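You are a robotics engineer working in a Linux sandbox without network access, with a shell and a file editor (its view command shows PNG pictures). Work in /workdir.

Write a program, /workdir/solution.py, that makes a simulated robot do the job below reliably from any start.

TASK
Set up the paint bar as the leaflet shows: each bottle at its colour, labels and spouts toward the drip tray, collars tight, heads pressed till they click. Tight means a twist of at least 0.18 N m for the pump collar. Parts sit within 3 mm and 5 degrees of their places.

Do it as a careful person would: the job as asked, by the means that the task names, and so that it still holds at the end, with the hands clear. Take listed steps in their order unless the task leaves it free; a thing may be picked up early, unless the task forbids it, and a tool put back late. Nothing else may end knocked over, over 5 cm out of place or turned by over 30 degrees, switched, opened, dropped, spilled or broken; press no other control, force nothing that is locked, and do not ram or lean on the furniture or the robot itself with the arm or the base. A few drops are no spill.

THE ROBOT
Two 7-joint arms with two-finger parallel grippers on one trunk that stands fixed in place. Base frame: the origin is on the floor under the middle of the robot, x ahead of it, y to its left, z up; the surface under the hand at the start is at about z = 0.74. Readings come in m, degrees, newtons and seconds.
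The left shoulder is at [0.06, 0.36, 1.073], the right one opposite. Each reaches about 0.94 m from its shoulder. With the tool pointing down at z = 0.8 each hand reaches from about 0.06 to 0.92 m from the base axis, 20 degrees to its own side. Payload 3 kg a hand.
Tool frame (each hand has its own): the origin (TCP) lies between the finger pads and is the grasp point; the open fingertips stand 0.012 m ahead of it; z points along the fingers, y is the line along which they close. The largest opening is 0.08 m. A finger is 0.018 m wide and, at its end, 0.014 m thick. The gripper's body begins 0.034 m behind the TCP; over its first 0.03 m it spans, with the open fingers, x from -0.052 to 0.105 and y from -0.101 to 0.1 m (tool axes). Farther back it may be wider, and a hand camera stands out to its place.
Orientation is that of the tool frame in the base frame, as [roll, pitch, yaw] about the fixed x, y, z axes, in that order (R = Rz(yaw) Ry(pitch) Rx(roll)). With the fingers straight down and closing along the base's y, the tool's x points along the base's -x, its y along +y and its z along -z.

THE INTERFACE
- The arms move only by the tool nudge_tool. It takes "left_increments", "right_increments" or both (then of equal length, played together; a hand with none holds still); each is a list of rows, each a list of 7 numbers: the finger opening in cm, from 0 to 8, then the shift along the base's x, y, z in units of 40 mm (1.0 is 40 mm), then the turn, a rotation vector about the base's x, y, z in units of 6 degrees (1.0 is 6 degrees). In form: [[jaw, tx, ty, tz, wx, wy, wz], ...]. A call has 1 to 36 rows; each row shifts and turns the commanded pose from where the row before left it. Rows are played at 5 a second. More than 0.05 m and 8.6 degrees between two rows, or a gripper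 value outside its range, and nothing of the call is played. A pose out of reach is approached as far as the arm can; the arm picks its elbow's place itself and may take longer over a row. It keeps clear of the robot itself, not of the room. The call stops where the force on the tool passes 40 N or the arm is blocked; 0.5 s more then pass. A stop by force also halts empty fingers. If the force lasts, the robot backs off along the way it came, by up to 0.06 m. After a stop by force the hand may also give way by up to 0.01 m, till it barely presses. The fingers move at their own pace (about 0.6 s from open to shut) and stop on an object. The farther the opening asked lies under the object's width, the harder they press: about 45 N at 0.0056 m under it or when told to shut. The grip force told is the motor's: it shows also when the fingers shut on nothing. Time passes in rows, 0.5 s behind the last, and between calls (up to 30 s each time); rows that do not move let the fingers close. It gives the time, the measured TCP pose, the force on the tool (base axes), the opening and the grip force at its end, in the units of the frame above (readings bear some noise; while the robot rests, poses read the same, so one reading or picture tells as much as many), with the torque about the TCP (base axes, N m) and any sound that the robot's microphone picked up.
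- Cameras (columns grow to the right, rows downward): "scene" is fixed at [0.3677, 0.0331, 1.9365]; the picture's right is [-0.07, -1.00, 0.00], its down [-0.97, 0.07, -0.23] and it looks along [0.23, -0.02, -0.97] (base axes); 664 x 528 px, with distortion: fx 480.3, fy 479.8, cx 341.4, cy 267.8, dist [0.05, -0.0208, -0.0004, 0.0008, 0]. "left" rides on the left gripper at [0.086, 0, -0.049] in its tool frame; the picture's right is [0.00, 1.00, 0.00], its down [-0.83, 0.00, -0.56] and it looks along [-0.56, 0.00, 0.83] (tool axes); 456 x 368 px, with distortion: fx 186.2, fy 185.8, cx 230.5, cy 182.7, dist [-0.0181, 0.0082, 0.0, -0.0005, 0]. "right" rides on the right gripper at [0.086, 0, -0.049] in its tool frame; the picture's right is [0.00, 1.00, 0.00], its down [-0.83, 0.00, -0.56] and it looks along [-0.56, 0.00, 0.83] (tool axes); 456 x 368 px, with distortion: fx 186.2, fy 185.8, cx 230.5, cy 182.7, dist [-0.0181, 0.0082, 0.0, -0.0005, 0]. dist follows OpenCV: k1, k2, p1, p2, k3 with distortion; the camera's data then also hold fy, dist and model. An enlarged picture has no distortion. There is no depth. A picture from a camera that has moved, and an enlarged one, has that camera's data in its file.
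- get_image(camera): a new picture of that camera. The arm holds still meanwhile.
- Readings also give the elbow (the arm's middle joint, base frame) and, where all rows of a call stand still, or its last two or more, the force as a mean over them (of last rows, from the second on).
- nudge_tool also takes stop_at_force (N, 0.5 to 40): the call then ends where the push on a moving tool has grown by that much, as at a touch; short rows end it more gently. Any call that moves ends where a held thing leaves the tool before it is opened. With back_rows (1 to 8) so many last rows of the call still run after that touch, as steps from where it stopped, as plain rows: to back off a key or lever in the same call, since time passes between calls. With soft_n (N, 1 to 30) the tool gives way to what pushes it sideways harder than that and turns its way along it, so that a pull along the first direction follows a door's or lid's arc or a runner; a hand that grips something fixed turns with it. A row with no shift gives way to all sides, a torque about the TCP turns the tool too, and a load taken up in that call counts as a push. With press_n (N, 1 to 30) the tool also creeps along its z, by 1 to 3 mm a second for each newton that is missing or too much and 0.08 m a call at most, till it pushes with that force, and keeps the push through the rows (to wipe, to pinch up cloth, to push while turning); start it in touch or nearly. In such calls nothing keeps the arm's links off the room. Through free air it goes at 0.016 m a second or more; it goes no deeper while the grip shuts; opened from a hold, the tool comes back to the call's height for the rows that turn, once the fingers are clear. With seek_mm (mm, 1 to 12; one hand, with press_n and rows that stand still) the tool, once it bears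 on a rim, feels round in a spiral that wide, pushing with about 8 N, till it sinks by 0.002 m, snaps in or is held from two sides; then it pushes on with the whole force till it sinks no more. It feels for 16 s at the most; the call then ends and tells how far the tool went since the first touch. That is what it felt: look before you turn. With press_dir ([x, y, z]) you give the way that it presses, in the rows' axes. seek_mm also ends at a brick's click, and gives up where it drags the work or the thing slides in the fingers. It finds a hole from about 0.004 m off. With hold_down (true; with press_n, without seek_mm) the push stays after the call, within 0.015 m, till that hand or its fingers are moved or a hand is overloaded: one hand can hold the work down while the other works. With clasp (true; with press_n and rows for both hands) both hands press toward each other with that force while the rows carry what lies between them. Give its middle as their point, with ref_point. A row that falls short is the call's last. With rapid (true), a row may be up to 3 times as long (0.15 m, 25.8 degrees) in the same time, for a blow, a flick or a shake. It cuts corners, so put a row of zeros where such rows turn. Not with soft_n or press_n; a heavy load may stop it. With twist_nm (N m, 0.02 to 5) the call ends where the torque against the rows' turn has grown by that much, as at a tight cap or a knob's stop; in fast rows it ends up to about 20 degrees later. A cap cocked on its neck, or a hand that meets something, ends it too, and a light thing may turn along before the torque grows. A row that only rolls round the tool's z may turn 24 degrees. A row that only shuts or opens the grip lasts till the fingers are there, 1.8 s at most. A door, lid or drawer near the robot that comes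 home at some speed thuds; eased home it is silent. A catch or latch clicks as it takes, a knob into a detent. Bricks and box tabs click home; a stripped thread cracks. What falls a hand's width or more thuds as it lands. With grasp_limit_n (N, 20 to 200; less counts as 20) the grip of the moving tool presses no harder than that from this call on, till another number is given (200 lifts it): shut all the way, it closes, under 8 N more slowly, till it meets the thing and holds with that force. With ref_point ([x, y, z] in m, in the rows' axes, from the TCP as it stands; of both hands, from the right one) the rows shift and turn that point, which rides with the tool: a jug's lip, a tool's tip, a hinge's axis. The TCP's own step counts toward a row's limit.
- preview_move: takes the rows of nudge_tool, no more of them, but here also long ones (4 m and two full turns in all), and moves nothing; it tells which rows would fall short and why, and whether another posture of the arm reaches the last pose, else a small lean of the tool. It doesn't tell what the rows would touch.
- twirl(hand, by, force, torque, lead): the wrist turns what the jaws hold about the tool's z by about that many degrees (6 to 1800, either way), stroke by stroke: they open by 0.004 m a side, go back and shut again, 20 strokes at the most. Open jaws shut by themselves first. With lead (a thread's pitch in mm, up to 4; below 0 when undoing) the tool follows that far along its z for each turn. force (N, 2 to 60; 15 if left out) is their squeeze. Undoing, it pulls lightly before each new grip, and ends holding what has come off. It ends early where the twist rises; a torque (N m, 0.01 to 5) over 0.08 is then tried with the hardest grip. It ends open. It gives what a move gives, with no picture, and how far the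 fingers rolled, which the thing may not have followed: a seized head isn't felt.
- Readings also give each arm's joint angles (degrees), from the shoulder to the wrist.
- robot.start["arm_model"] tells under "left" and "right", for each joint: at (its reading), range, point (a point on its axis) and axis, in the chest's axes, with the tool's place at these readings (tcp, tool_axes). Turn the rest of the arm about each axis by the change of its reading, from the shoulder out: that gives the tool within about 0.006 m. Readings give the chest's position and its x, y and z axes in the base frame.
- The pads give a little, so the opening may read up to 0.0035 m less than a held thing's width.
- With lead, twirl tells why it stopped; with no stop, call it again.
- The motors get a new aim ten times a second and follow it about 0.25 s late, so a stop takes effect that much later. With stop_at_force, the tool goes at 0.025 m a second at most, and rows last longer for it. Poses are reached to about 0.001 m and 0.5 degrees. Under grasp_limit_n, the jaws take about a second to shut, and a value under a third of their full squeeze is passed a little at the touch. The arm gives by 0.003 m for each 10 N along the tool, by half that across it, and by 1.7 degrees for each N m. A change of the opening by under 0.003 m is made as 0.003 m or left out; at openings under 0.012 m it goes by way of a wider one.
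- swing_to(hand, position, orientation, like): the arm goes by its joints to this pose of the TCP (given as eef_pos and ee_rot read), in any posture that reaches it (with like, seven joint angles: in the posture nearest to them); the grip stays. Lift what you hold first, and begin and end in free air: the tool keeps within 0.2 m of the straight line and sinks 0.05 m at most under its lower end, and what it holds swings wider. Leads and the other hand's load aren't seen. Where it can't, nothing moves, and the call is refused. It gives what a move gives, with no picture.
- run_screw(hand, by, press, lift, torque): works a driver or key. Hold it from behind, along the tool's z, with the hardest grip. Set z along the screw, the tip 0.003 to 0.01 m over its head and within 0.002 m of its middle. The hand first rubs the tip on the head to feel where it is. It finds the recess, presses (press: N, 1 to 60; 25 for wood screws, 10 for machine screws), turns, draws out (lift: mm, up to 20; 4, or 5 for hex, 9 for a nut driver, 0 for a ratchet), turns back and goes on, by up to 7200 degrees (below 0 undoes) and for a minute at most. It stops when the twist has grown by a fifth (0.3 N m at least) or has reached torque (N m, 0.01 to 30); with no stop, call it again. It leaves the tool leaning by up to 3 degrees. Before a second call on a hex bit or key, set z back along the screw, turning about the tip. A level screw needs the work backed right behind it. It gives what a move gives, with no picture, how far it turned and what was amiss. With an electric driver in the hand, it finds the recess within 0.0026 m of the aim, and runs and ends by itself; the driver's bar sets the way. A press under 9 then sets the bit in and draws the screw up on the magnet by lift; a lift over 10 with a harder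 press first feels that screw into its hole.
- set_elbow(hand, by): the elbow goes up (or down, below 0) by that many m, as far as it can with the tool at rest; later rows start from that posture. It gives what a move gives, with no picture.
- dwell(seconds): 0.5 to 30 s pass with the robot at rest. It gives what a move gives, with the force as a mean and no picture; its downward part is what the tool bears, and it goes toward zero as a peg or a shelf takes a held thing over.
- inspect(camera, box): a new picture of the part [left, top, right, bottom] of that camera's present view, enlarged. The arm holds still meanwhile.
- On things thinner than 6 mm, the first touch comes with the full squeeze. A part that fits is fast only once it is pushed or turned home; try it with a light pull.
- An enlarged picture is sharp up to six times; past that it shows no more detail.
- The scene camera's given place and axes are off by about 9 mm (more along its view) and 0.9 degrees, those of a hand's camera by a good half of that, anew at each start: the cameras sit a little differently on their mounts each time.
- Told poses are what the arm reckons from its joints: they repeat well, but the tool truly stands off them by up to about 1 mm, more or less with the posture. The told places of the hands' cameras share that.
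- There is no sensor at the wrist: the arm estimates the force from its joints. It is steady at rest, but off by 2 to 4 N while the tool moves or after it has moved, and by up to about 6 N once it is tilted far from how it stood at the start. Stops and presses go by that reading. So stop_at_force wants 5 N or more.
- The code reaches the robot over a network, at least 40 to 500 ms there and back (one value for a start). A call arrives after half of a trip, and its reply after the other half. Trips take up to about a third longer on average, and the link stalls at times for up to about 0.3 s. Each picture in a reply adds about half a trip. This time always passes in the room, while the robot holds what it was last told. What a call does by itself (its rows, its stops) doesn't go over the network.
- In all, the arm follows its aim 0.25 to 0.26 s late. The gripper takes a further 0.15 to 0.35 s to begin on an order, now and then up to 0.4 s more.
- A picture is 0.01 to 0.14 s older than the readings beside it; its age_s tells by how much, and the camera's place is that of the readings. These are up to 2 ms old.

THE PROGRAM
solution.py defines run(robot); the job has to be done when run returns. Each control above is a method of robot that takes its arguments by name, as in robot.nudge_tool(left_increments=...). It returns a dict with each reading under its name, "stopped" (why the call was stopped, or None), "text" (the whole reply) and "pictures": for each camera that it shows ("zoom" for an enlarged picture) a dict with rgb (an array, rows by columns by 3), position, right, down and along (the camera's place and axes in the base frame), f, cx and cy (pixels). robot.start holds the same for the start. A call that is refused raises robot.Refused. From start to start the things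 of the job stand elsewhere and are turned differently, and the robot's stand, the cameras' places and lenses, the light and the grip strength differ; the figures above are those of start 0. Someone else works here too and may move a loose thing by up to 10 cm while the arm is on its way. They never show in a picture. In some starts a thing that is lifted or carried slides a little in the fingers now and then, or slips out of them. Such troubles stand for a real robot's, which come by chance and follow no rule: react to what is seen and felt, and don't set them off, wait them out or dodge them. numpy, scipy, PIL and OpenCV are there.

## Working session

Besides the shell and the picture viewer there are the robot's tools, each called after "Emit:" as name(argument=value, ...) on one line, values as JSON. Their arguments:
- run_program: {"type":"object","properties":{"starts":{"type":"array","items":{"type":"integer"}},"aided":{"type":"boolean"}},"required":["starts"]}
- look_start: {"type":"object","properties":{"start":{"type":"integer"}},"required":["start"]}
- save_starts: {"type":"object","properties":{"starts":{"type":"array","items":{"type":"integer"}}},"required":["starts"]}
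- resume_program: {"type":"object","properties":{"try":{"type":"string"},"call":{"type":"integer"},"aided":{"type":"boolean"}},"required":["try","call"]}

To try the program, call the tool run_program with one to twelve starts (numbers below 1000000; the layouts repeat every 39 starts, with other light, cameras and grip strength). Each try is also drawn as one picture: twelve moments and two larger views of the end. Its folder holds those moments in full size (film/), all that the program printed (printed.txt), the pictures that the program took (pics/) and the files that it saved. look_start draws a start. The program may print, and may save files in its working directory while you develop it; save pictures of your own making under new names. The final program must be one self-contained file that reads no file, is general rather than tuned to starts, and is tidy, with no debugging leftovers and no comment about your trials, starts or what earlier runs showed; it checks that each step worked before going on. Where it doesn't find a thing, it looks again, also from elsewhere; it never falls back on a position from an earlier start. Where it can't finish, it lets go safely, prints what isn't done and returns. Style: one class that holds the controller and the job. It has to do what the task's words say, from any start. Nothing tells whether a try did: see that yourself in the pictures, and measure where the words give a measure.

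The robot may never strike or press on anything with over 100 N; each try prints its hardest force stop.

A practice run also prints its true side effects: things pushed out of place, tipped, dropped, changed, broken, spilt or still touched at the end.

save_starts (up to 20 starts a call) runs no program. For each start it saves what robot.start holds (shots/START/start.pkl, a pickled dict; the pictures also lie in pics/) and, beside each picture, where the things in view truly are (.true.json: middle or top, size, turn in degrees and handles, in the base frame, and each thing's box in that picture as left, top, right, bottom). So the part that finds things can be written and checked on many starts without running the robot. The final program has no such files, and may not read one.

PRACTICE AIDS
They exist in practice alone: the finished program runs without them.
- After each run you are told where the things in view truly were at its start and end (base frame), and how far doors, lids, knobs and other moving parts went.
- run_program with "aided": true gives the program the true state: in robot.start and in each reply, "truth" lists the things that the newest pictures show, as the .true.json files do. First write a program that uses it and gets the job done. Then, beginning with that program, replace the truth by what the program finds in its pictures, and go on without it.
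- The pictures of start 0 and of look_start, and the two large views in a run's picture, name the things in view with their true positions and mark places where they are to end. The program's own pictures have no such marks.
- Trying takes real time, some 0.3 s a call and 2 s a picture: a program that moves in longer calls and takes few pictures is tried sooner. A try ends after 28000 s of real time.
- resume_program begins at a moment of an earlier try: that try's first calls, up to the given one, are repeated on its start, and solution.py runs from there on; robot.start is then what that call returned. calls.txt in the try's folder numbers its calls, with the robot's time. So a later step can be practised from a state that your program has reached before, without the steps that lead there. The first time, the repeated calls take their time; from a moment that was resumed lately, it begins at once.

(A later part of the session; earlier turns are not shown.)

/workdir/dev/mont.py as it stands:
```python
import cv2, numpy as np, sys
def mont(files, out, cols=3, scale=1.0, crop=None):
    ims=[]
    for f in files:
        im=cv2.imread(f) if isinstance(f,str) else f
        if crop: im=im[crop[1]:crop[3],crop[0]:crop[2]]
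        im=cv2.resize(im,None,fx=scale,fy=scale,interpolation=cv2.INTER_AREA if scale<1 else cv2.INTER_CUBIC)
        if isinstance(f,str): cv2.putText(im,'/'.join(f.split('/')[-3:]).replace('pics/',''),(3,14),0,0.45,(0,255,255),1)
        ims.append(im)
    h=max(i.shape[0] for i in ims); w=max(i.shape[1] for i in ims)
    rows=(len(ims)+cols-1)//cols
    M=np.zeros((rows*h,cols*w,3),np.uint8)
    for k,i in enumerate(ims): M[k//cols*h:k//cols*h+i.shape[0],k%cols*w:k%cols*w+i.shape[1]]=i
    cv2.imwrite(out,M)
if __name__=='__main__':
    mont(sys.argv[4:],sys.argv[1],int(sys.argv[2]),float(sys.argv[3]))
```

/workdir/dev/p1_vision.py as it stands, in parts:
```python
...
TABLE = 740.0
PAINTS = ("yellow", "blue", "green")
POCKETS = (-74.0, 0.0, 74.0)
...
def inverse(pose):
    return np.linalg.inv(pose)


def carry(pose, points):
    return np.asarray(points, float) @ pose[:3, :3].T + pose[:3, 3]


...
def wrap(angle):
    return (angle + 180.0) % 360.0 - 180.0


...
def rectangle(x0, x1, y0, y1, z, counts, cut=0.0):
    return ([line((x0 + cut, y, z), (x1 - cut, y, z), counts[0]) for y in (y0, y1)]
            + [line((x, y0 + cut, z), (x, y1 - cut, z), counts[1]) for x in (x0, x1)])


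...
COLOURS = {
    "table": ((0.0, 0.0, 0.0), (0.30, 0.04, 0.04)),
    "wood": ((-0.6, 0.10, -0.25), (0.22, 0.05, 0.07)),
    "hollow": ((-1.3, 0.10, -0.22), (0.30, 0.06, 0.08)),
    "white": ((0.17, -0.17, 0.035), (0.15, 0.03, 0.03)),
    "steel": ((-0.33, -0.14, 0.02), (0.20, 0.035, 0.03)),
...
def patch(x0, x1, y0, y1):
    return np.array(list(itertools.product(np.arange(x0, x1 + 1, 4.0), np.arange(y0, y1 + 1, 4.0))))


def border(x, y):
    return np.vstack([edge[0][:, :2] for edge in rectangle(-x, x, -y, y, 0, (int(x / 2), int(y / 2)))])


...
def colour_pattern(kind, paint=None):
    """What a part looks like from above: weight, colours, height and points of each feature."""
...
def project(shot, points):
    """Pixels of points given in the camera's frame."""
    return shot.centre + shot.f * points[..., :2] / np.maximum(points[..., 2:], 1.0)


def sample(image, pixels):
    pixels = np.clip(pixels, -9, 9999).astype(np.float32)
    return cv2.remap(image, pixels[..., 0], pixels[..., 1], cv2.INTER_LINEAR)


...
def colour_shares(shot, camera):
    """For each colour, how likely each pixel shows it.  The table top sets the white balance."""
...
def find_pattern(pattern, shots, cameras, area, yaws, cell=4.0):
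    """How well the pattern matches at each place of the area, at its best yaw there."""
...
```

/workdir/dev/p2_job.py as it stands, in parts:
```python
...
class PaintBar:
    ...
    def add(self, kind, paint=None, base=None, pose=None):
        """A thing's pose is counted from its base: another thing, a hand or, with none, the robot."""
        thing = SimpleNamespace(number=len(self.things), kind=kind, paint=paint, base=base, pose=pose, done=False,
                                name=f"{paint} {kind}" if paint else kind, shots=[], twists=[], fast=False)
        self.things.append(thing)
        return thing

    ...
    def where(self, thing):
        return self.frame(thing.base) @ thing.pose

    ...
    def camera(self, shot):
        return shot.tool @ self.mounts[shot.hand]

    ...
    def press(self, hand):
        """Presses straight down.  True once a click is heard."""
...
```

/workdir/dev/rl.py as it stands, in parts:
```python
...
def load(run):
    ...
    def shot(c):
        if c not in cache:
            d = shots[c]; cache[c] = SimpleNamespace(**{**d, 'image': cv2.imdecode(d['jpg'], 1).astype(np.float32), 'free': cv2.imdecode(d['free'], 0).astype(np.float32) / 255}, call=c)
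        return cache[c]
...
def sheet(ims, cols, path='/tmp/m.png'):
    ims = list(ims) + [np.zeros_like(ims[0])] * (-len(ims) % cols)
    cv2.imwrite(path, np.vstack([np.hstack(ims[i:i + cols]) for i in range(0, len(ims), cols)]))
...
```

```bash
cd /workdir && cat runs/021_start19/out.txt | cut -c1-400 | tr -s ' '
```

```text
 0 0 [605.6 241.5 932.7]
 1 1303 . right 2 [608. 243.2 932.7] F [0.1, 1.0, -0.2] T [-0.06, 0.01, 0.02] w 0.0257 
 2 1304 . right 2 [606.9 242.2 933.1] F [1.0, 0.9, 0.3] T [-0.07, 0.13, 0.0] w 0.0257 
 3 1306 . right 2 [607.8 243. 932.9] F [0.1, 0.5, -0.7] T [-0.03, -0.04, 0.0] w 0.0257 
 4 1308 . right 9 [607.6 243.2 928.4] F [0.4, 1.8, 1.6] T [-0.21, 0.09, -0.03] w 0.0257 stopped in row 8 (right hand): the force on the tool changed by as much as was asked; the 
 5 1325 . right 3 [608. 244.2 928.3] F [1.0, -1.4, 7.2] T [-0.04, -0.12, 0.08] w 0.0257 
 5 1325 t: 1325.0
left_eef_pos: [0.4696, 0.5297, 1.12]
left_ee_rot: [-179.9, -0.1, -179.8]
left_wrist_force: [-0.8, -0.6, 1.2]
left_mean force: [-0.68, -0.34, 1.06]
left_ft_torque: [0.18, 0.04, -0.46]
left_width: 0.08
left_gripper_force: 0.1
left_joint angles: [-5.6, -20.8, -15.3, 132.5, -5.7, 67.8, -17.5]
left_elbow: [0.0198, 0.378, 1.3969]
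right_eef_pos: [0.608, 0.2442, 0.9283]
right_ee_rot: [180.0, 25.3, -172.1]
right_wrist_force: [1.0, -1.4, 7.2]
right_mean force: [0.79, 1.01, 6.74]
right_ft_torque: [-0.04, -0.12, 0.08]
right_width: 0.0257
right_gripper_force: 29.9
right_joint angles: [62.8, 51.0, -18.6, 71.1, -5.0, 41.2, 48.5]
right_elbow: [0.218, -0.1099, 1.2111]
right joints allow a turn about the tool's z of: [80.0, -280.0]
the right tool went since the first touch: [-0.0002, 0.0011, 0.0001]
chest position: [-0.0001, -0.0001, 1.073]
chest axes: [[1.0, 0.0, 0.0001], [0.0, 1.0, 0.0001], [-
 5 1325 press right
 6 1326 . right 2 [608.1 244.6 928.3] F [1.1, -2.2, 9.8] T [-0.01, 0.0, 0.13] w 0.0257 
 7 1327 . right 2 [608.2 244.1 928.1] F [1.1, -2.6, 12.3] T [-0.02, -0.04, 0.12] w 0.0257 
 8 1328 . right 2 [608.2 244.2 928. ] F [0.7, -2.6, 14.5] T [-0.05, -0.08, 0.08] w 0.0257 
 9 1330 . right 2 [608.1 244.3 927.8] F [2.0, -2.7, 16.9] T [-0.07, -0.08, 0.07] w 0.0257 
 10 1331 . right 2 [608. 244.7 927.7] F [2.1, -3.0, 19.6] T [-0.07, -0.06, 0.08] w 0.0257 
 11 1332 . right 2 [608.9 244.7 926.9] F [2.5, -2.6, 22.1] T [-0.22, -0.06, 0.06] w 0.0258 
 12 1333 . right 2 [609.4 244.5 920.1] F [1.8, -1.8, 17.1] T [-0.04, -0.05, 0.08] w 0.0256 
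 13 1334 . right 2 [609.6 244.5 920. ] F [2.2, -2.6, 19.9] T [-0.04, -0.04, 0.09] w 0.0256 
 14 1335 . right 2 [609.9 244.4 919.9] F [3.4, -1.8, 21.3] T [-0.14, 0.06, 0.05] w 0.0256 
 15 1336 . right 2 [609.1 245.2 914.2] F [1.3, -1.1, 16.9] T [-0.03, -0.08, -0.02] w 0.0262 
 16 1337 . right 2 [608.9 245. 914.1] F [2.0, -0.5, 18.2] T [-0.01, -0.15, -0.04] w 0.0262 
 17 1338 . right 2 [608.9 245.1 913.9] F [2.4, -1.3, 21.0] T [0.06, -0.07, -0.03] w 0.0262 
 18 1340 . right 2 [609.1 245.2 913.7] F [1.1, -2.8, 24.7] T [0.04, -0.11, -0.03] w 0.0262 
 19 1341 . right 2 [609.2 245. 913.4] F [1.1, -3.4, 27.2] T [0.05, -0.08, -0.02] w 0.0262 
 19 1341 -> False
 20 1343 . right 3 [608.9 244.9 914.3] F [2.4, 0.2, 1.2] T [0.12, 0.13, -0.02] w 0.0462 
 21 1345 . right 6 [607.5 244.1 945. ] F [1.2, 0.7, -0.4] T [-0.07, -0.14, 0.03] w 0.0462 
 21 1345 end; real 80 cpu 1
```

```bash
cd /workdir && python3 dev/mont.py /tmp/m.png 3 1 runs/019_start19/fit117.jpg runs/019_start19/fit120.jpg runs/019_start15/fit135.jpg runs/019_start15/fit132.jpg runs/019_start17/fit148.jpg runs/019_start17/fit151.jpg
```

```text
(no output)
```

View /tmp/m.png

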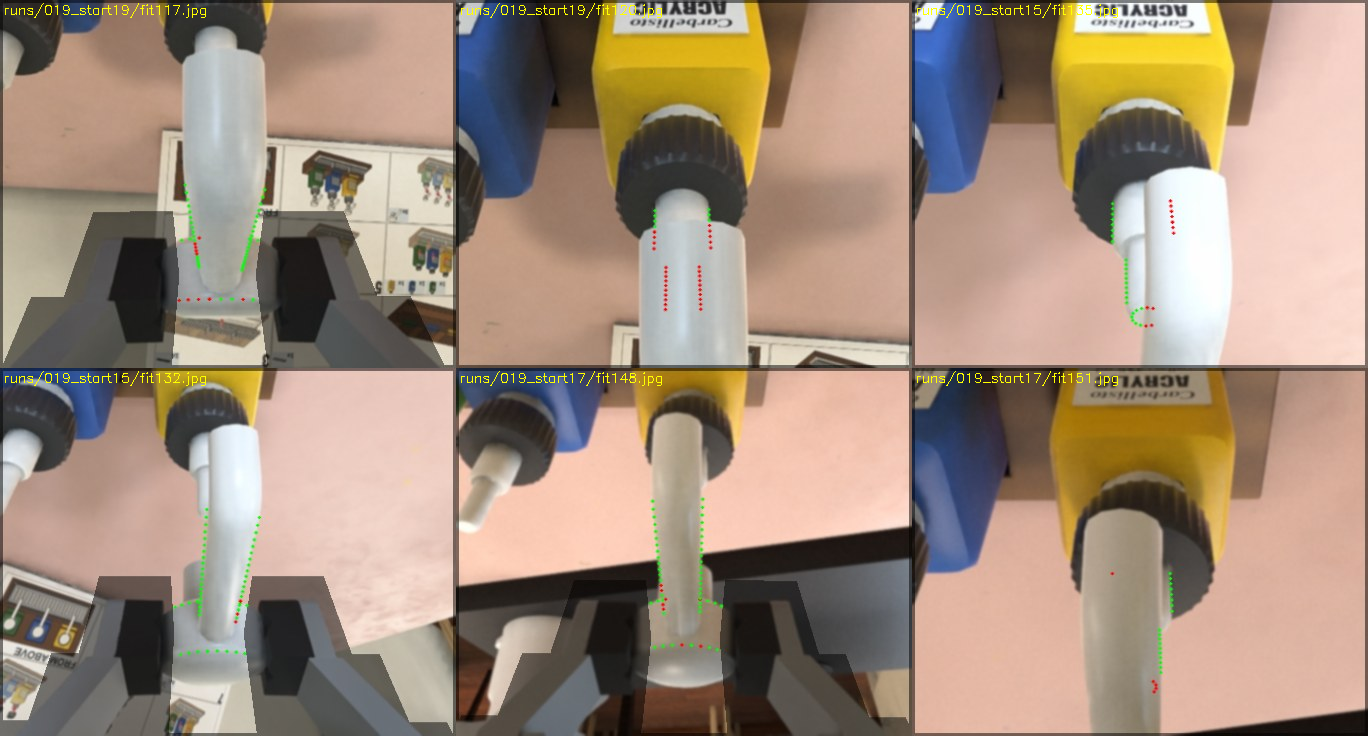

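```bash
cd /workdir
cat >> dev/rl.py <<'EOF'
def surveys(pattern):
    """groups of consecutive whole pictures"""
    import glob
    for d in sorted(glob.glob(f'/workdir/runs/{pattern}')):
        run = d.split('/')[-1]; F, shot, shots = load(run); group = []
        for c in sorted(shots) + [None]:
            if c is not None and shots[c]['f'] < 200 and abs(shots[c]['tool'][2, 3] - 1110) < 12: group.append(c)
            else:
                for i in range(0, len(group) - 3, 8): yield run, [shot(k) for k in group[i:i + 8]]
                group = []
EOF
cat > /tmp/t4.py <<'EOF'
exec(open('/workdir/dev/rl.py').read())
S=[];seen={}
for run,sh in surveys('01[89]_*'):
    late=sh[0].call>100
    if (run,late) in seen: continue
    seen[run,late]=1
    for s in sh: s.shares=colour_shares(s,s.camera); 
    S.append((run,sh))
def pats():
    timber=("wood","hollow"); yield 'old',colour_pattern('stand')
    pockets = np.vstack([patch(x - 16, x + 16, 18, 50) for x in POCKETS]); strips = np.vstack([patch(x - 18, x + 18, 0, 4) for x in POCKETS])
    walls=np.vstack([patch(x-4,x+4,8,64) for x in(-108,-37,37,108)]); grey=("white","steel","black")
    yield 'new',[(0.3,("wood",)+grey,14,patch(-112,112,-66,-22)),(0.4,timber,42,walls),(0.2,("hollow","black")+PAINTS,42,pockets),(0.1,PAINTS,42,strips),(-0.5,tuple(set(COLOURS)-{'table','slate'}),20,border(132,84)),(0.3,("table","slate"),20,border(132,84)),(-.3,tuple(COLOURS),20,border(132,84))]
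for run,sh in S:
    t=[t for t in sh[-1].truth if t['name'].endswith('stand')][0]; c=np.array(t['centre'][:2])*1000; out=[]
    for name,p in pats():
        sc,pl,yw=find_pattern(p,sh,[s.camera for s in sh],((280,1020),(-640,680)),range(0,360,6))
        near=np.linalg.norm(pl-c,axis=2)<60; i=np.unravel_index(np.where(near,sc,-9).argmax(),sc.shape)
        out.append(f"{name} {sc[i]:.2f} else {sc[~near].max():.2f} d{np.linalg.norm(pl[i]-c):.0f} y{wrap(yw[i]-t['yaw']):.0f}")
    print(run[2:],sh[0].call,len(sh),' | '.join(out))
EOF
python3 /tmp/t4.py
```

```text
8_start0 3 8 old 0.79 else 0.50 d6 y-2 | new 0.81 else 0.47 d2 y-2
8_start0 863 8 old 0.22 else 0.31 d35 y-8 | new 0.60 else 0.34 d5 y-2
8_start1 3 8 old 0.62 else 0.39 d2 y-2 | new 0.70 else 0.39 d2 y-2
8_start1 647 8 old 0.27 else 0.34 d44 y-2 | new 0.54 else 0.31 d6 y-2
8_start14 3 8 old 0.65 else 0.43 d5 y0 | new 0.77 else 0.46 d5 y0
8_start2 3 8 old 0.72 else 0.45 d8 y2 | new 0.75 else 0.42 d8 y2
8_start2 151 8 old 0.55 else 0.45 d5 y2 | new 0.86 else 0.52 d5 y2
8_start3 3 8 old 0.76 else 0.49 d4 y-3 | new 0.76 else 0.47 d2 y-3
8_start4 3 8 old 0.70 else 0.47 d3 y1 | new 0.70 else 0.46 d3 y1
9_start11 3 8 old 0.70 else 0.43 d3 y-3 | new 0.73 else 0.47 d3 y3
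9_start11 779 4 old 0.28 else 0.26 d3 y0 | new 0.61 else 0.39 d3 y0
9_start12 3 8 old 0.71 else 0.46 d1 y-3 | new 0.77 else 0.45 d1 y-3
9_start12 850 4 old 0.22 else 0.20 d44 y171 | new 0.53 else 0.27 d4 y3
9_start13 3 8 old 0.74 else 0.46 d1 y1 | new 0.74 else 0.46 d1 y1
9_start13 752 8 old 0.26 else 0.42 d43 y1 | new 0.53 else 0.41 d6 y1
9_start15 3 8 old 0.72 else 0.45 d4 y-2 | new 0.73 else 0.41 d4 y-2
9_start15 770 4 old 0.24 else 0.21 d36 y8 | new 0.57 else 0.29 d5 y2
9_start16 3 8 old 0.77 else 0.47 d2 y1 | new 0.76 else 0.42 d2 y1
9_start16 1122 4 old 0.32 else 0.27 d4 y-2 | new 0.68 else 0.38 d6 y-2
9_start17 3 8 old 0.80 else 0.52 d4 y-2 | new 0.81 else 0.47 d4 y-2
9_start17 134 8 old 0.83 else 0.52 d5 y1 | new 0.86 else 0.48 d5 y1
9_start19 3 8 old 0.74 else 0.48 d5 y-2 | new 0.76 else 0.40 d5 y-2
9_start19 696 4 old 0.29 else 0.27 d23 y16 | new 0.61 else 0.31 d2 y-2
9_start5 3 8 old 0.74 else 0.46 d1 y-2 | new 0.75 else 0.46 d1 y-2
9_start5 219 8 old 0.51 else 0.41 d0 y-1 | new 0.80 else 0.47 d4 y-1
9_start6 3 8 old 0.74 else 0.46 d5 y0 | new 0.74 else 0.47 d8 y0
9_start6 558 8 old 0.27 else 0.43 d40 y-2 | new 0.56 else 0.42 d3 y-2
9_start7 3 8 old 0.60 else 0.43 d11 y-2 | new 0.68 else 0.47 d11 y-2
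9_start7 581 8 old 0.25 else 0.43 d37 y-2 | new 0.57 else 0.44 d5 y-2
9_start8 3 8 old 0.70 else 0.43 d2 y0 | new 0.72 else 0.46 d2 y0
9_start8 845 4 old 0.22 else 0.21 d28 y0 | new 0.51 else 0.24 d1 y0
9_start9 3 8 old 0.64 else 0.45 d3 y0 | new 0.68 else 0.41 d4 y0
```

```bash
cd /workdir && cat > /tmp/t5.py <<'EOF'
exec(open('/workdir/dev/rl.py').read())
ims=[];seen=set()
for run,sh in surveys('019_*'):
    if run in seen or len(seen)>=8: continue
    seen.add(run)
    g=np.stack(np.meshgrid(np.arange(1200,150,-4.),np.arange(850,-850,-4.),TABLE,indexing='ij'),-1)[:,:,0]; tot=0;W=1e-3
    for s in sh:
        px=project(s,carry(inverse(s.camera),g)); w=sample(s.free,px)*((s.camera[2,3]-TABLE)/np.linalg.norm(g-s.camera[:3,3],axis=2))**8
        tot=tot+w[...,None]*sample(s.image,px); W=W+w
    im=(tot/W[...,None]).astype(np.uint8)[...,::-1].copy()
    cv2.rectangle(im,((850-680)//4,(1200-1020)//4),((850+640)//4,(1200-280)//4),(0,255,0),1); cv2.putText(im,run,(3,14),0,.5,(0,255,255),1); ims.append(im)
sheet(ims[:6],3)
EOF
python3 /tmp/t5.py
```

```text
(no output)
```

View /tmp/m.png

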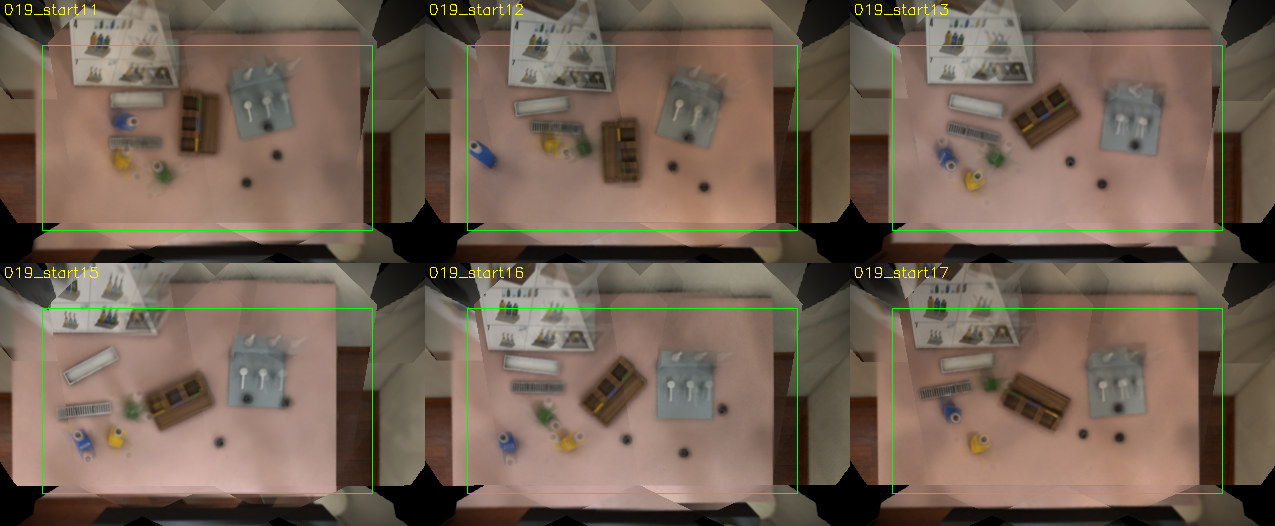

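```bash
cd /workdir; wc -l dev/p1_vision.py dev/p2_job.py dev/p3_dev.py; cat dev/p1_vision.py
```

```text
  466 dev/p1_vision.py
  795 dev/p2_job.py
  115 dev/p3_dev.py
 1376 total
"""Sets up the paint bar: stand, drip tray, grate, bottles, barrels, collars and pump heads.

Lengths are in mm and angles in degrees; poses are 4 x 4 matrices.  A part's own frame has its
origin in the middle of its foot (a barrel's: under its flange); fronts, labels and spouts
face its -y.
"""
import functools
import itertools
from types import SimpleNamespace

import cv2
import numpy as np
from scipy.linalg import eigh
from scipy.spatial.transform import Rotation

X, Y, UP = np.eye(3)
TABLE = 740.0
PAINTS = ("yellow", "blue", "green")
POCKETS = (-74.0, 0.0, 74.0)
POCKET_Y, RECESS_Y = 34.2, -35.7
RACK_PLACES = (-70.0, 0.0, 70.0)
UNSURE = 0.35


# ---------------------------------------------------------------------------- geometry

def shift(x=0.0, y=0.0, z=0.0):
    pose = np.eye(4)
    pose[:3, 3] = x, y, z
    return pose


def turn(x=0.0, y=0.0, z=0.0):
    """The pose of a rotation vector."""
    pose = np.eye(4)
    pose[:3, :3] = Rotation.from_rotvec([x, y, z], degrees=True).as_matrix()
    return pose


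def inverse(pose):
    return np.linalg.inv(pose)


def carry(pose, points):
    return np.asarray(points, float) @ pose[:3, :3].T + pose[:3, 3]


def rotvec(pose):
    return Rotation.from_matrix(pose[:3, :3]).as_rotvec(degrees=True)


def nudged(pose, step):
    """The pose shifted by step[:3] and turned about its own origin by step[3:]."""
    result = turn(*step[3:]) @ pose
    result[:3, 3] = pose[:3, 3] + step[:3]
    return result


def difference(pose, origin):
    """The step that nudges origin into pose."""
    return np.r_[pose[:3, 3] - origin[:3, 3], rotvec(pose @ inverse(origin))]


def wrap(angle):
    return (angle + 180.0) % 360.0 - 180.0


def yaw_of(pose):
    return np.degrees(np.arctan2(pose[1, 0], pose[0, 0]))


def tilt_of(pose):
    return np.degrees(np.arccos(np.clip(pose[2, 2], -1.0, 1.0)))


def unit(vectors):
    return vectors / np.maximum(np.linalg.norm(vectors, axis=-1, keepdims=True), 1e-9)


def box(x0, x1, y0, y1, z0, z1):
    return False, np.array([x0, y0, z0], float), np.array([x1, y1, z1], float)


def drum(radius, z0, z1):
    return True, np.array([-radius, -radius, z0], float), np.array([radius, radius, z1], float)


def corners(solid):
    return np.array(list(itertools.product(*zip(solid[1], solid[2]))))


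def hidden(points, eye, solids, skin=0.3):
    """Which points the solids hide from the eye."""
    ray = eye - points
    ray = np.where(np.abs(ray) < 1e-9, 1e-9, ray)
    result = np.zeros(len(points), bool)
    for is_round, low, high in solids:
        first, second = (low + skin - points) / ray, (high - skin - points) / ray
        enter, leave = np.minimum(first, second).max(1), np.maximum(first, second).min(1)
        if is_round:
            a, b = (ray[:, :2] ** 2).sum(1), (points * ray)[:, :2].sum(1)
            root = b * b - a * ((points[:, :2] ** 2).sum(1) - (high[0] - skin) ** 2)
            half = np.sqrt(np.maximum(root, 0.0))
            enter, leave = np.maximum(enter, (-b - half) / a), np.minimum(leave, (half - b) / a)
        result |= (leave > np.maximum(enter, 0.0)) & (enter < 1.0)
    return result


# ---------------------------------------------------------------------------- the parts' shapes

SOLIDS = {
    "stand": [box(-118, 118, -70, 70, 0, 10), box(-118, 118, -70, -63, 0, 16),
              box(-118, -109, -70, 0, 0, 16), box(109, 118, -70, 0, 0, 16),
              box(-118, 118, -8.5, 9, 0, 16), box(-118, 118, -1.5, 9, 0, 42),
              box(-118, 118, 59.3, 70, 0, 42)]
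             + [box(x0, x1, -1.5, 70, 0, 42) for x0, x1 in ((-118, -99), (-49, -25), (25, 49), (99, 118))],
    "tray": [box(-107, 107, -25, 25, 0, 3), box(-106, 106, -26, -23, 1, 16), box(-106, 106, 23, 26, 1, 16),
             box(-108, -105, -24, 24, 1, 16), box(105, 108, -24, 24, 1, 16)],
    "grate": [box(-103, 103, -21, 21, 0, 9), box(-38.8, -35.2, -12, 12, 0, 25), box(35.2, 38.8, -12, 12, 0, 25)],
    "bottle": [box(-24, 24, -17.5, 17.5, 3, 82), box(-17.5, 17.5, -24, 24, 3, 82), box(-21.5, 21.5, -21.5, 21.5, 0, 86),
               drum(17, 80, 90), drum(13.1, 80, 111.3)],
    "barrel": [drum(3, -85, 0), drum(8.5, -35, 0), drum(12.5, 0, 2), drum(7, 0, 20), drum(4, 0, 38), drum(3, 0, 40)],
    "collar": [drum(17.3, 0, 15), drum(16, 0, 17)],
    "head": [drum(7.4, 0, 15), drum(13.5, 15, 27), box(-3, 3, -62, 0, 17, 23)],
    "board": [box(-115, 115, -117.5, 117.5, 0, 6), box(-115, 115, 72.5, 112.5, 66, 96),
              box(-115, -105, 72.5, 112.5, 0, 96), box(105, 115, 72.5, 112.5, 0, 96)],
    "leaflet": [box(-210, 210, 0.51 * z - 97, 0.51 * z - 94, z, z + 3) for z in range(0, 270, 12)],
}


def line(start, end, count):
    """Samples of a straight edge: points and directions."""
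    start, end = np.array(start, float), np.array(end, float)
    along = np.linspace(0.06, 0.94, count)[:, None]
    return start + (end - start) * along, np.tile(unit(end - start), (count, 1))


def rectangle(x0, x1, y0, y1, z, counts, cut=0.0):
    return ([line((x0 + cut, y, z), (x1 - cut, y, z), counts[0]) for y in (y0, y1)]
            + [line((x, y0 + cut, z), (x, y1 - cut, z), counts[1]) for x in (x0, x1)])


def ring(radius, z, count=40):
    angle = np.arange(count) * 2 * np.pi / count
    cos, sin = np.cos(angle), np.sin(angle)
    return [(np.c_[radius * cos, radius * sin, z + 0 * cos], np.c_[-sin, cos, 0 * cos])]


def flanks(start, end, radius, eye, count, facing=()):
    """The outlines of a round rod as seen from the eye; of a rounded edge, the one between its faces."""
    start, end = np.array(start, float), np.array(end, float)
    axis = unit(end - start)
    out = eye - start - axis * ((eye - start) @ axis)
    lean = radius / max(np.linalg.norm(out), 1e-6)
    if lean > 0.8:
        return []
    sides = [lean * unit(out) + side * np.sqrt(1 - lean ** 2) * np.cross(axis, unit(out)) for side in (-1, 1)]
    return [line(start + radius * side, end + radius * side, count) for side in sides
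            if all(side @ face >= 0 for face in facing)]


def outline(kind, eye):
    """The edges of a part that a camera at eye may see, as points and directions."""
    def upright(radius, z0, z1, count):
        return flanks(z0 * UP, z1 * UP, radius, eye, count)

    if kind == "stand":
        edges = rectangle(-117.8, 117.8, -1.5, 69.8, 41.7, (24, 10)) + rectangle(-118, 118, -70, 70, 0, (16, 10))
        edges += [line((-x, y, 15.9), (x, y, 15.9), 24) for x, y in ((117.8, -69.8), (109.2, -62.9))]
        edges += [line((x, -63, 15.9), (x, -8, 15.9), 8) for x in (-117.8, -109.2, 109.2, 117.8)]
        for x in POCKETS:
            edges += rectangle(x - 25, x + 25, POCKET_Y - 25, POCKET_Y + 25, 41.7, (7, 7))
            edges += rectangle(x - 22.2, x + 22.2, -1.4, 7, 41.7, (7, 3))[1:]
    elif kind == "tray":
        edges = []
        for out, along, reach, half, count in ((X, Y, 108, 20, 14), (Y, X, 26, 102, 30)):
            for side in (out, -out):
                facing = (eye - 16 * UP) @ side > reach
                for inset, z in ((3, 16), (0.5, 0.9)) if facing else ((0.2, 15.8),):
                    middle = (reach - inset) * side + z * UP
                    edges.append(line(middle - half * along, middle + half * along, count))
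    elif kind == "grate":
        edges = rectangle(-103, 103, -21, 21, 9, (30, 14))
        edges += [line((x, -12, 25), (x, 12, 25), 5) for x in (-38.8, -35.2, 35.2, 38.8)]
    elif kind == "bottle":
        edges = ring(13.1, 111.3, 32) + ring(9.3, 111.3, 32)
        for out, along in ((X, Y), (Y, -X), (-X, -Y), (-Y, X)):
            corner = 17.5 * (out + along)
            edges += flanks(corner + 8 * UP, corner + 78 * UP, 6.5, eye, 16, (out, along))
            for radius, z, face in ((7.8, 82.5, UP), (2.5, 2.5, -UP)):
                middle = (24 - radius) * out + z * UP
                edges += flanks(middle - 17 * along, middle + 17 * along, radius, eye, 14, (out, face))
    elif kind == "barrel":
        edges = ring(12.5, 2) + ring(3, 40, 16) + upright(7, 4, 19, 8) + upright(4, 23, 37, 10)
        edges += upright(8.5, -28, -2, 6) + upright(3, -84, -48, 8)
    elif kind == "collar":
        points, directions = ring(16.1, 17)[0]
        far = points[:, :2] @ unit(eye[:2]) < -6
        edges = [(points[far], directions[far])] + ring(7.6, 17, 24) + ring(17.1, 0.3) + upright(17.3, 1, 14, 8)
    elif kind == "head":
        edges = ring(13.5, 26.5) + ring(13.5, 15) + upright(13.5, 16, 26, 4)
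        edges += flanks((0, -16, 21), (0, -56, 19), 4, eye, 20)
    elif kind == "board":
        edges = rectangle(-115, 115, -117.5, 117.5, 6, (24, 24)) + rectangle(-115, 115, 72.5, 112.5, 96, (24, 8))
    else:
        edges = [line((-210, y, z), (210, y, z), 30) for y, z in ((-97, 0), (38, 265))]
        edges += [line((x, -97, 0), (x, 38, 265), 24) for x in (-210, 210)]
    return np.vstack([edge[0] for edge in edges]), np.vstack([edge[1] for edge in edges])


# ---------------------------------------------------------------------------- the parts' colours

# Mean and spread of log brightness, log red/green and log blue/green, relative to the table top.
COLOURS = {
    "table": ((0.0, 0.0, 0.0), (0.30, 0.04, 0.04)),
    "wood": ((-0.6, 0.10, -0.25), (0.22, 0.05, 0.07)),
    "hollow": ((-1.3, 0.10, -0.22), (0.30, 0.06, 0.08)),
    "white": ((0.17, -0.17, 0.035), (0.15, 0.03, 0.03)),
    "steel": ((-0.33, -0.14, 0.02), (0.20, 0.035, 0.03)),
    "slate": ((-0.08, -0.235, 0.08), (0.20, 0.025, 0.025)),
    "black": ((-1.1, -0.14, 0.05), (0.35, 0.07, 0.05)),
    "yellow": ((-0.3, 0.02, -1.15), (0.35, 0.10, 0.38)),
    "blue": ((-0.5, -0.52, 0.53), (0.30, 0.13, 0.17)),
    "green": ((-0.65, -0.55, -0.44), (0.30, 0.14, 0.16)),
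}


def patch(x0, x1, y0, y1):
    return np.array(list(itertools.product(np.arange(x0, x1 + 1, 4.0), np.arange(y0, y1 + 1, 4.0))))


def border(x, y):
    return np.vstack([edge[0][:, :2] for edge in rectangle(-x, x, -y, y, 0, (int(x / 2), int(y / 2)))])


def circles(*radii):
    return np.vstack([ring(radius, 0, 16)[0][0][:, :2] for radius in radii])


def colour_pattern(kind, paint=None):
    """What a part looks like from above: weight, colours, height and points of each feature."""
    timber, pale = ("wood", "hollow"), ("white", "steel")
    if kind == "stand":
        pockets = np.vstack([patch(x - 16, x + 16, 18, 50) for x in POCKETS])
        strips = np.vstack([patch(x - 18, x + 18, 0, 4) for x in POCKETS])
        return [(0.3, ("wood",), 14, patch(-112, 112, -66, -22)), (0.3, timber, 42, patch(-112, 112, 14, 66)),
                (0.25, ("hollow",), 36, pockets), (0.15, PAINTS, 42, strips), (-0.6, timber, 20, border(130, 82))]
    if kind == "tray":
        return [(0.6, ("white",), 10, patch(-100, 100, -20, 20)), (0.4, pale, 10, patch(-100, 100, -20, 20)),
                (-1.0, pale + ("slate",), 10, border(118, 36))]
    if kind == "grate":
        return [(0.5, ("steel", "black"), 9, patch(-96, 96, -12, 12)),
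                (0.5, pale + ("black",), 9, patch(-96, 96, -16, 16)),
                (-1.0, pale + ("slate", "black"), 9, border(113, 31))]
    if kind == "bottle":
        return ([(0.3, (paint,), z, circles(8, 17)) for z in (20, 50, 80)]
                + [(0.2, pale + ("black",), 110, circles(10)), (-0.3, (paint,), 50, circles(46))])
    if kind == "collar":
        return [(1.0, ("black",), 13, circles(5, 11)), (-0.5, ("black",), 10, circles(28)),
                (0.5, ("table", "slate"), 10, circles(30)), (-0.5, tuple(COLOURS), 10, circles(30))]
    if kind == "board":
        heads = np.vstack([patch(x - 6, x + 6, 6, 18) for x in RACK_PLACES])
        grey = ("slate", "steel")
        return [(0.6, ("slate",), 6, patch(-104, 104, -110, -46)), (0.3, grey, 96, patch(-108, 108, 78, 106)),
                (0.1, ("white",), 46, heads), (-0.6, ("slate",), 6, border(127, 130))]
    heights = (10, 70, 130, 190)
    return ([(0.25, pale, z, patch(-200, 200, 0.51 * z - 97, 0.51 * z - 96)) for z in heights]
            + [(-0.4, pale, 20, np.vstack([patch(x, x + 40, -90, -84) for x in (-260, 220)])),
               (-0.4, pale, 0, patch(-200, 200, -112, -111))])


# ---------------------------------------------------------------------------- pictures

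def gripper_solids(opening):
    """The gripper in the tool's frame."""
    solids = [box(-26, 26, -102, 102, -100, -34), box(70, 108, -17, 17, -82, -43), box(20, 75, -12, 12, -95, -60),
              box(-52, -25, -18, 18, -90, -50), drum(50, -160, -100), drum(80, -300, -160)]
    for thick, z0, z1 in ((14, -9, 12), (20, -22, -9), (27, -34, -22)):
        solids += [box(-10.5, 10.5, opening / 2, opening / 2 + thick, z0, z1),
                   box(-10.5, 10.5, -opening / 2 - thick, -opening / 2, z0, z1)]
    return solids


def project(shot, points):
    """Pixels of points given in the camera's frame."""
    return shot.centre + shot.f * points[..., :2] / np.maximum(points[..., 2:], 1.0)


def sample(image, pixels):
    pixels = np.clip(pixels, -9, 9999).astype(np.float32)
    return cv2.remap(image, pixels[..., 0], pixels[..., 1], cv2.INTER_LINEAR)


def make_shot(picture, hand, tool, opening, mount, slack):
    """A picture without distortion, in log colours, with the pixels that the gripper leaves free."""
    rgb, f = picture["rgb"], picture["f"]
    free = np.full(rgb.shape[:2], 255, np.uint8)
    if "dist" in picture:
        told = np.array([[f, 0, picture["cx"] - 0.5], [0, picture["fy"], picture["cy"] - 0.5], [0, 0, 1]])
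        wanted = np.array([told[0], [0, f, told[1, 2]], told[2]])
        rgb, free = (cv2.undistort(image, told, np.array(picture["dist"]), None, wanted) for image in (rgb, free))
    shot = SimpleNamespace(hand=hand, tool=tool, f=f, centre=np.array([picture["cx"], picture["cy"]]) - 0.5,
                           image=cv2.GaussianBlur(rgb.astype(np.float32), (0, 0), 1.0))
    solids = gripper_solids(opening)
    for _, low, high in [box(-26, 26, -102, 102, -50, -34)] + solids[6:]:
        points = carry(inverse(mount), corners((False, low - slack, high + slack)))
        cv2.fillConvexPoly(free, cv2.convexHull(project(shot, points).astype(np.int32)), 0)
    shot.free = cv2.erode((free > 250).astype(np.float32), np.ones((7, 7)), borderValue=0)
    return shot


def colour_shares(shot, camera):
    """For each colour, how likely each pixel shows it.  The table top sets the white balance."""
    image = np.log(shot.image + 12.0)
    features = np.dstack([image.mean(2), image[..., 0] - image[..., 1], image[..., 2] - image[..., 1]])
    ground = np.stack(np.meshgrid(np.arange(300, 900, 8.0), np.arange(-520, 520, 8.0), TABLE), -1)[:, :, 0]
    pixels = project(shot, carry(inverse(camera), ground))
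    seen = sample(features, pixels)[sample(shot.free, pixels) > 0.99]
    pink = seen[(np.abs(seen[:, 1] - 0.24) < 0.14) & (np.abs(seen[:, 2] + 0.11) < 0.11)]
    features -= np.median(pink, axis=0) if len(pink) > 50 else (4.9, 0.2, -0.11)
    odds = {name: np.exp(-0.5 * (((features - np.float32(mean)) / np.float32(spread)) ** 2).sum(2))
            / np.float32(np.prod(spread) ** 0.5) for name, (mean, spread) in COLOURS.items()}
    total = sum(odds.values()) + 0.02
    return {name: value / total for name, value in odds.items()}


def find_pattern(pattern, shots, cameras, area, yaws, cell=4.0):
    """How well the pattern matches at each place of the area, at its best yaw there."""
    reach = int(max(np.linalg.norm(feature[3], axis=1).max() for feature in pattern) / cell) + 2
    xs, ys = (np.arange(low - reach * cell, high + reach * cell, cell) for low, high in area)
    grid = np.stack(np.meshgrid(xs, ys, 0.0, indexing="ij"), -1)[:, :, 0]
    layers = []
    for _, colours, z, _ in pattern:
        total, weights = 0.0, 0.05
        for shot, camera in zip(shots, cameras):
            points = grid + (0, 0, TABLE + z)
            steep = (camera[2, 3] - TABLE) / np.linalg.norm(points - camera[:3, 3], axis=2)
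            pixels = project(shot, carry(inverse(camera), points))
            weight = sample(shot.free, pixels) * steep ** 4
            total = total + weight * sample(sum(shot.shares[name] for name in colours), pixels)
            weights = weights + weight
        layers.append((total / weights).astype(np.float32))
    best, best_yaw = np.full(grid.shape[:2], -9.0), np.zeros(grid.shape[:2])
    for yaw in yaws:
        score = 0.0
        for (weight, _, _, points), layer in zip(pattern, layers):
            cells = np.rint(points @ turn(z=yaw)[:2, :2].T / cell).astype(int) + reach
            kernel = np.zeros((2 * reach + 1,) * 2, np.float32)
            np.add.at(kernel, tuple(cells.T), weight / len(cells))
            score = score + cv2.filter2D(layer, -1, kernel)
        best_yaw[score > best] = yaw
        best = np.maximum(best, score)
    inner = np.s_[reach:-reach, reach:-reach]
    return best[inner], grid[inner][..., :2], best_yaw[inner]


def edge_samples(kind, pose, shot, camera, blockers):
    """The part's visible edges in a picture, and how they move there with the part and the camera."""
    eye, axes = camera[:3, 3], camera[:3, :3]
    points, directions = outline(kind, carry(inverse(pose), eye))
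    points, directions = carry(pose, points), directions @ pose[:3, :3].T
    local = carry(inverse(camera), points)
    pixels = project(shot, local)
    seen = sample(shot.free, pixels[None])[0] > 0.99
    for place, solids in [(pose, SOLIDS[kind])] + blockers:
        back = inverse(place)
        seen[seen] = ~hidden(carry(back, points[seen]), carry(back, eye), solids)
    points, directions, local, pixels = points[seen], directions[seen], local[seen], pixels[seen]
    flow = np.zeros((len(points), 2, 3))
    flow[:, 0, 0] = flow[:, 1, 1] = 1.0
    flow[:, :, 2] = -local[:, :2] / local[:, 2:]
    flow = flow * (shot.f / local[:, 2, None, None]) @ axes.T
    tangents = unit(np.einsum("nij,nj->ni", flow, directions))
    normals = np.c_[tangents[:, 1], -tangents[:, 0]]
    pull = np.einsum("ni,nij->nj", normals, flow)
    return SimpleNamespace(pixels=pixels, tangents=tangents, normals=normals, flow=flow, scale=shot.f / local[:, 2],
                           by_part=np.c_[pull, np.radians(np.cross(points - pose[:3, 3], pull))],
                           by_camera=-np.c_[pull @ axes, np.radians(np.cross(local, pull @ axes))])


def ridge_maps(shot, spread):
    """Edge strength from 0 to 1 for eight directions, widened by spread pixels."""
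    across, down = np.gradient(shot.image, axis=(1, 0))
    xx, xy, yy = ((a * b).sum(2) for a, b in ((across, across), (across, down), (down, down)))
    power = xx + yy + 1e-6
    size = 2 * int(spread) + 1
    maps = []
    for angle in np.arange(8) * np.pi / 8:
        cos, sin = float(np.cos(angle)), float(np.sin(angle))
        strength = ((xx * cos * cos + 2 * xy * cos * sin + yy * sin * sin) / power) ** 4 * power / (power + 30)
        widened = cv2.dilate(strength, cv2.getStructuringElement(cv2.MORPH_ELLIPSE, (size, size)))
        maps.append(cv2.blur(widened, (size, size)) * shot.free)
    return np.array(maps)


def search_edges(kind, poses, views, radius, plane=(X, Y)):
    """Of the poses, each shifted in the plane by up to radius, the one whose outline meets most edges."""
    steps = np.linspace(-radius, radius, 21)
    offsets = np.array(list(itertools.product(steps, steps))) @ plane
    maps = [ridge_maps(shot, 1 + 0.04 * radius * shot.f / np.linalg.norm(camera[:3, 3] - poses[0][:3, 3]))
            for shot, camera, _ in views]
    best = (-1.0, poses[0])
    for pose in poses:
        total, count = np.zeros(len(offsets)), 20
        for view, ridges in zip(views, maps):
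            edges = edge_samples(kind, pose, *view)
            pixels = np.rint(edges.pixels[:, :, None] + edges.flow @ offsets.T).astype(int)
            direction = np.rint(np.arctan2(edges.normals[:, 1], edges.normals[:, 0]) * 8 / np.pi).astype(int) % 8
            total += ridges[direction[:, None], pixels[:, 1].clip(0, ridges.shape[1] - 1),
                            pixels[:, 0].clip(0, ridges.shape[2] - 1)].sum(0)
            count += len(pixels)
        if total.max() / count > best[0]:
            best = total.max() / count, shift(*offsets[total.argmax()]) @ pose
    return best[1]


def nearest_edges(shot, edges, window):
    """The distance along each normal to the likeliest edge within the window, and whether there is one."""
    steps = np.arange(-np.ceil(window) - 1, np.ceil(window) + 1.1, 0.5)
    across = edges.pixels[:, None] + steps[None, :, None] * edges.normals[:, None]
    profile = sum(sample(shot.image, across + k * edges.tangents[:, None]) for k in (-1.5, 0, 1.5)) / 3
    slope = np.linalg.norm(profile[:, 2:] - profile[:, :-2], axis=2)
    before, middle, after = slope[:, :-2], slope[:, 1:-1], slope[:, 2:]
    steps = steps[2:-2]
    merit = (np.minimum(middle, 20) * np.exp(-0.5 * (steps / (0.6 * window)) ** 2)
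             * ((middle >= after) & (middle > before) & (middle > 3)))
    index = np.arange(len(merit)), merit.argmax(1)
    bend = np.minimum(before[index] - 2 * middle[index] + after[index], -1e-6)
    return steps[index[1]] + 0.25 * (before[index] - after[index]) / bend, merit[index] > 0


def fit_edges(kind, pose, views, spread, windows=(5, 4, 3, 2, 2), mount_spread=None, frame=None):
    """Moves the part, and optionally the camera on its mount, until its outline lies on the edges.

    spread tells how far the pose may be off along and about the frame's axes.
    Returns the pose, the mount's correction, the share of the outline that met an edge, and that
    share in the level direction where it is weakest (UNSURE where no edge tells).
    """
    change = np.eye(12)
    if frame is not None:
        change[:3, :3] = change[3:6, 3:6] = frame[:3, :3].T
        change[:3, 3:6] = frame[:3, :3].T @ np.radians(np.cross(np.eye(3), frame[:3, 3] - pose[:3, 3]).T)
    firmness = change.T @ np.diag(np.r_[spread, mount_spread or [1e-4] * 6] ** -2.0) @ change
    prior, mount = pose, np.eye(4)
    for window in windows:
        rows, gaps, found, tolerance = [], [], [], []
        for shot, camera, blockers in views:
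            edges = edge_samples(kind, pose, shot, camera @ mount, blockers)
            if len(edges.pixels):
                gap, good = nearest_edges(shot, edges, window)
                rows.append(np.c_[edges.by_part, edges.by_camera])
                gaps.append(gap)
                found.append(good)
                tolerance.append(np.maximum(1.2, 0.4 * edges.scale))
        if sum(map(len, gaps)) < 20:
            return SimpleNamespace(pose=prior, mount=np.eye(4), share=0.0, weakest=UNSURE)
        rows, gaps, found, tolerance = map(np.concatenate, (rows, gaps, found, tolerance))
        gone, step = np.r_[difference(pose, prior), difference(mount, np.eye(4))], np.zeros(12)
        for _ in range(5):
            weight = 0.3 * found / (1 + ((gaps - rows @ step) / (0.25 * window)) ** 2)
            step = np.linalg.solve(rows.T @ (weight[:, None] * rows) + firmness,
                                   rows.T @ (weight * gaps) - firmness @ gone)
        pose, mount = nudged(pose, step[:6]), mount @ nudged(np.eye(4), step[6:])
    met, ways, doubt = found & (np.abs(gaps - rows @ step) < tolerance), unit(rows[:, :3])[:, :2], 6 * np.eye(2)
    weakest = eigh(ways[met].T @ ways[met] + UNSURE * doubt, ways.T @ ways + doubt, eigvals_only=True)[0]
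    return SimpleNamespace(pose=pose, mount=mount, share=met.mean(), weakest=weakest)
```

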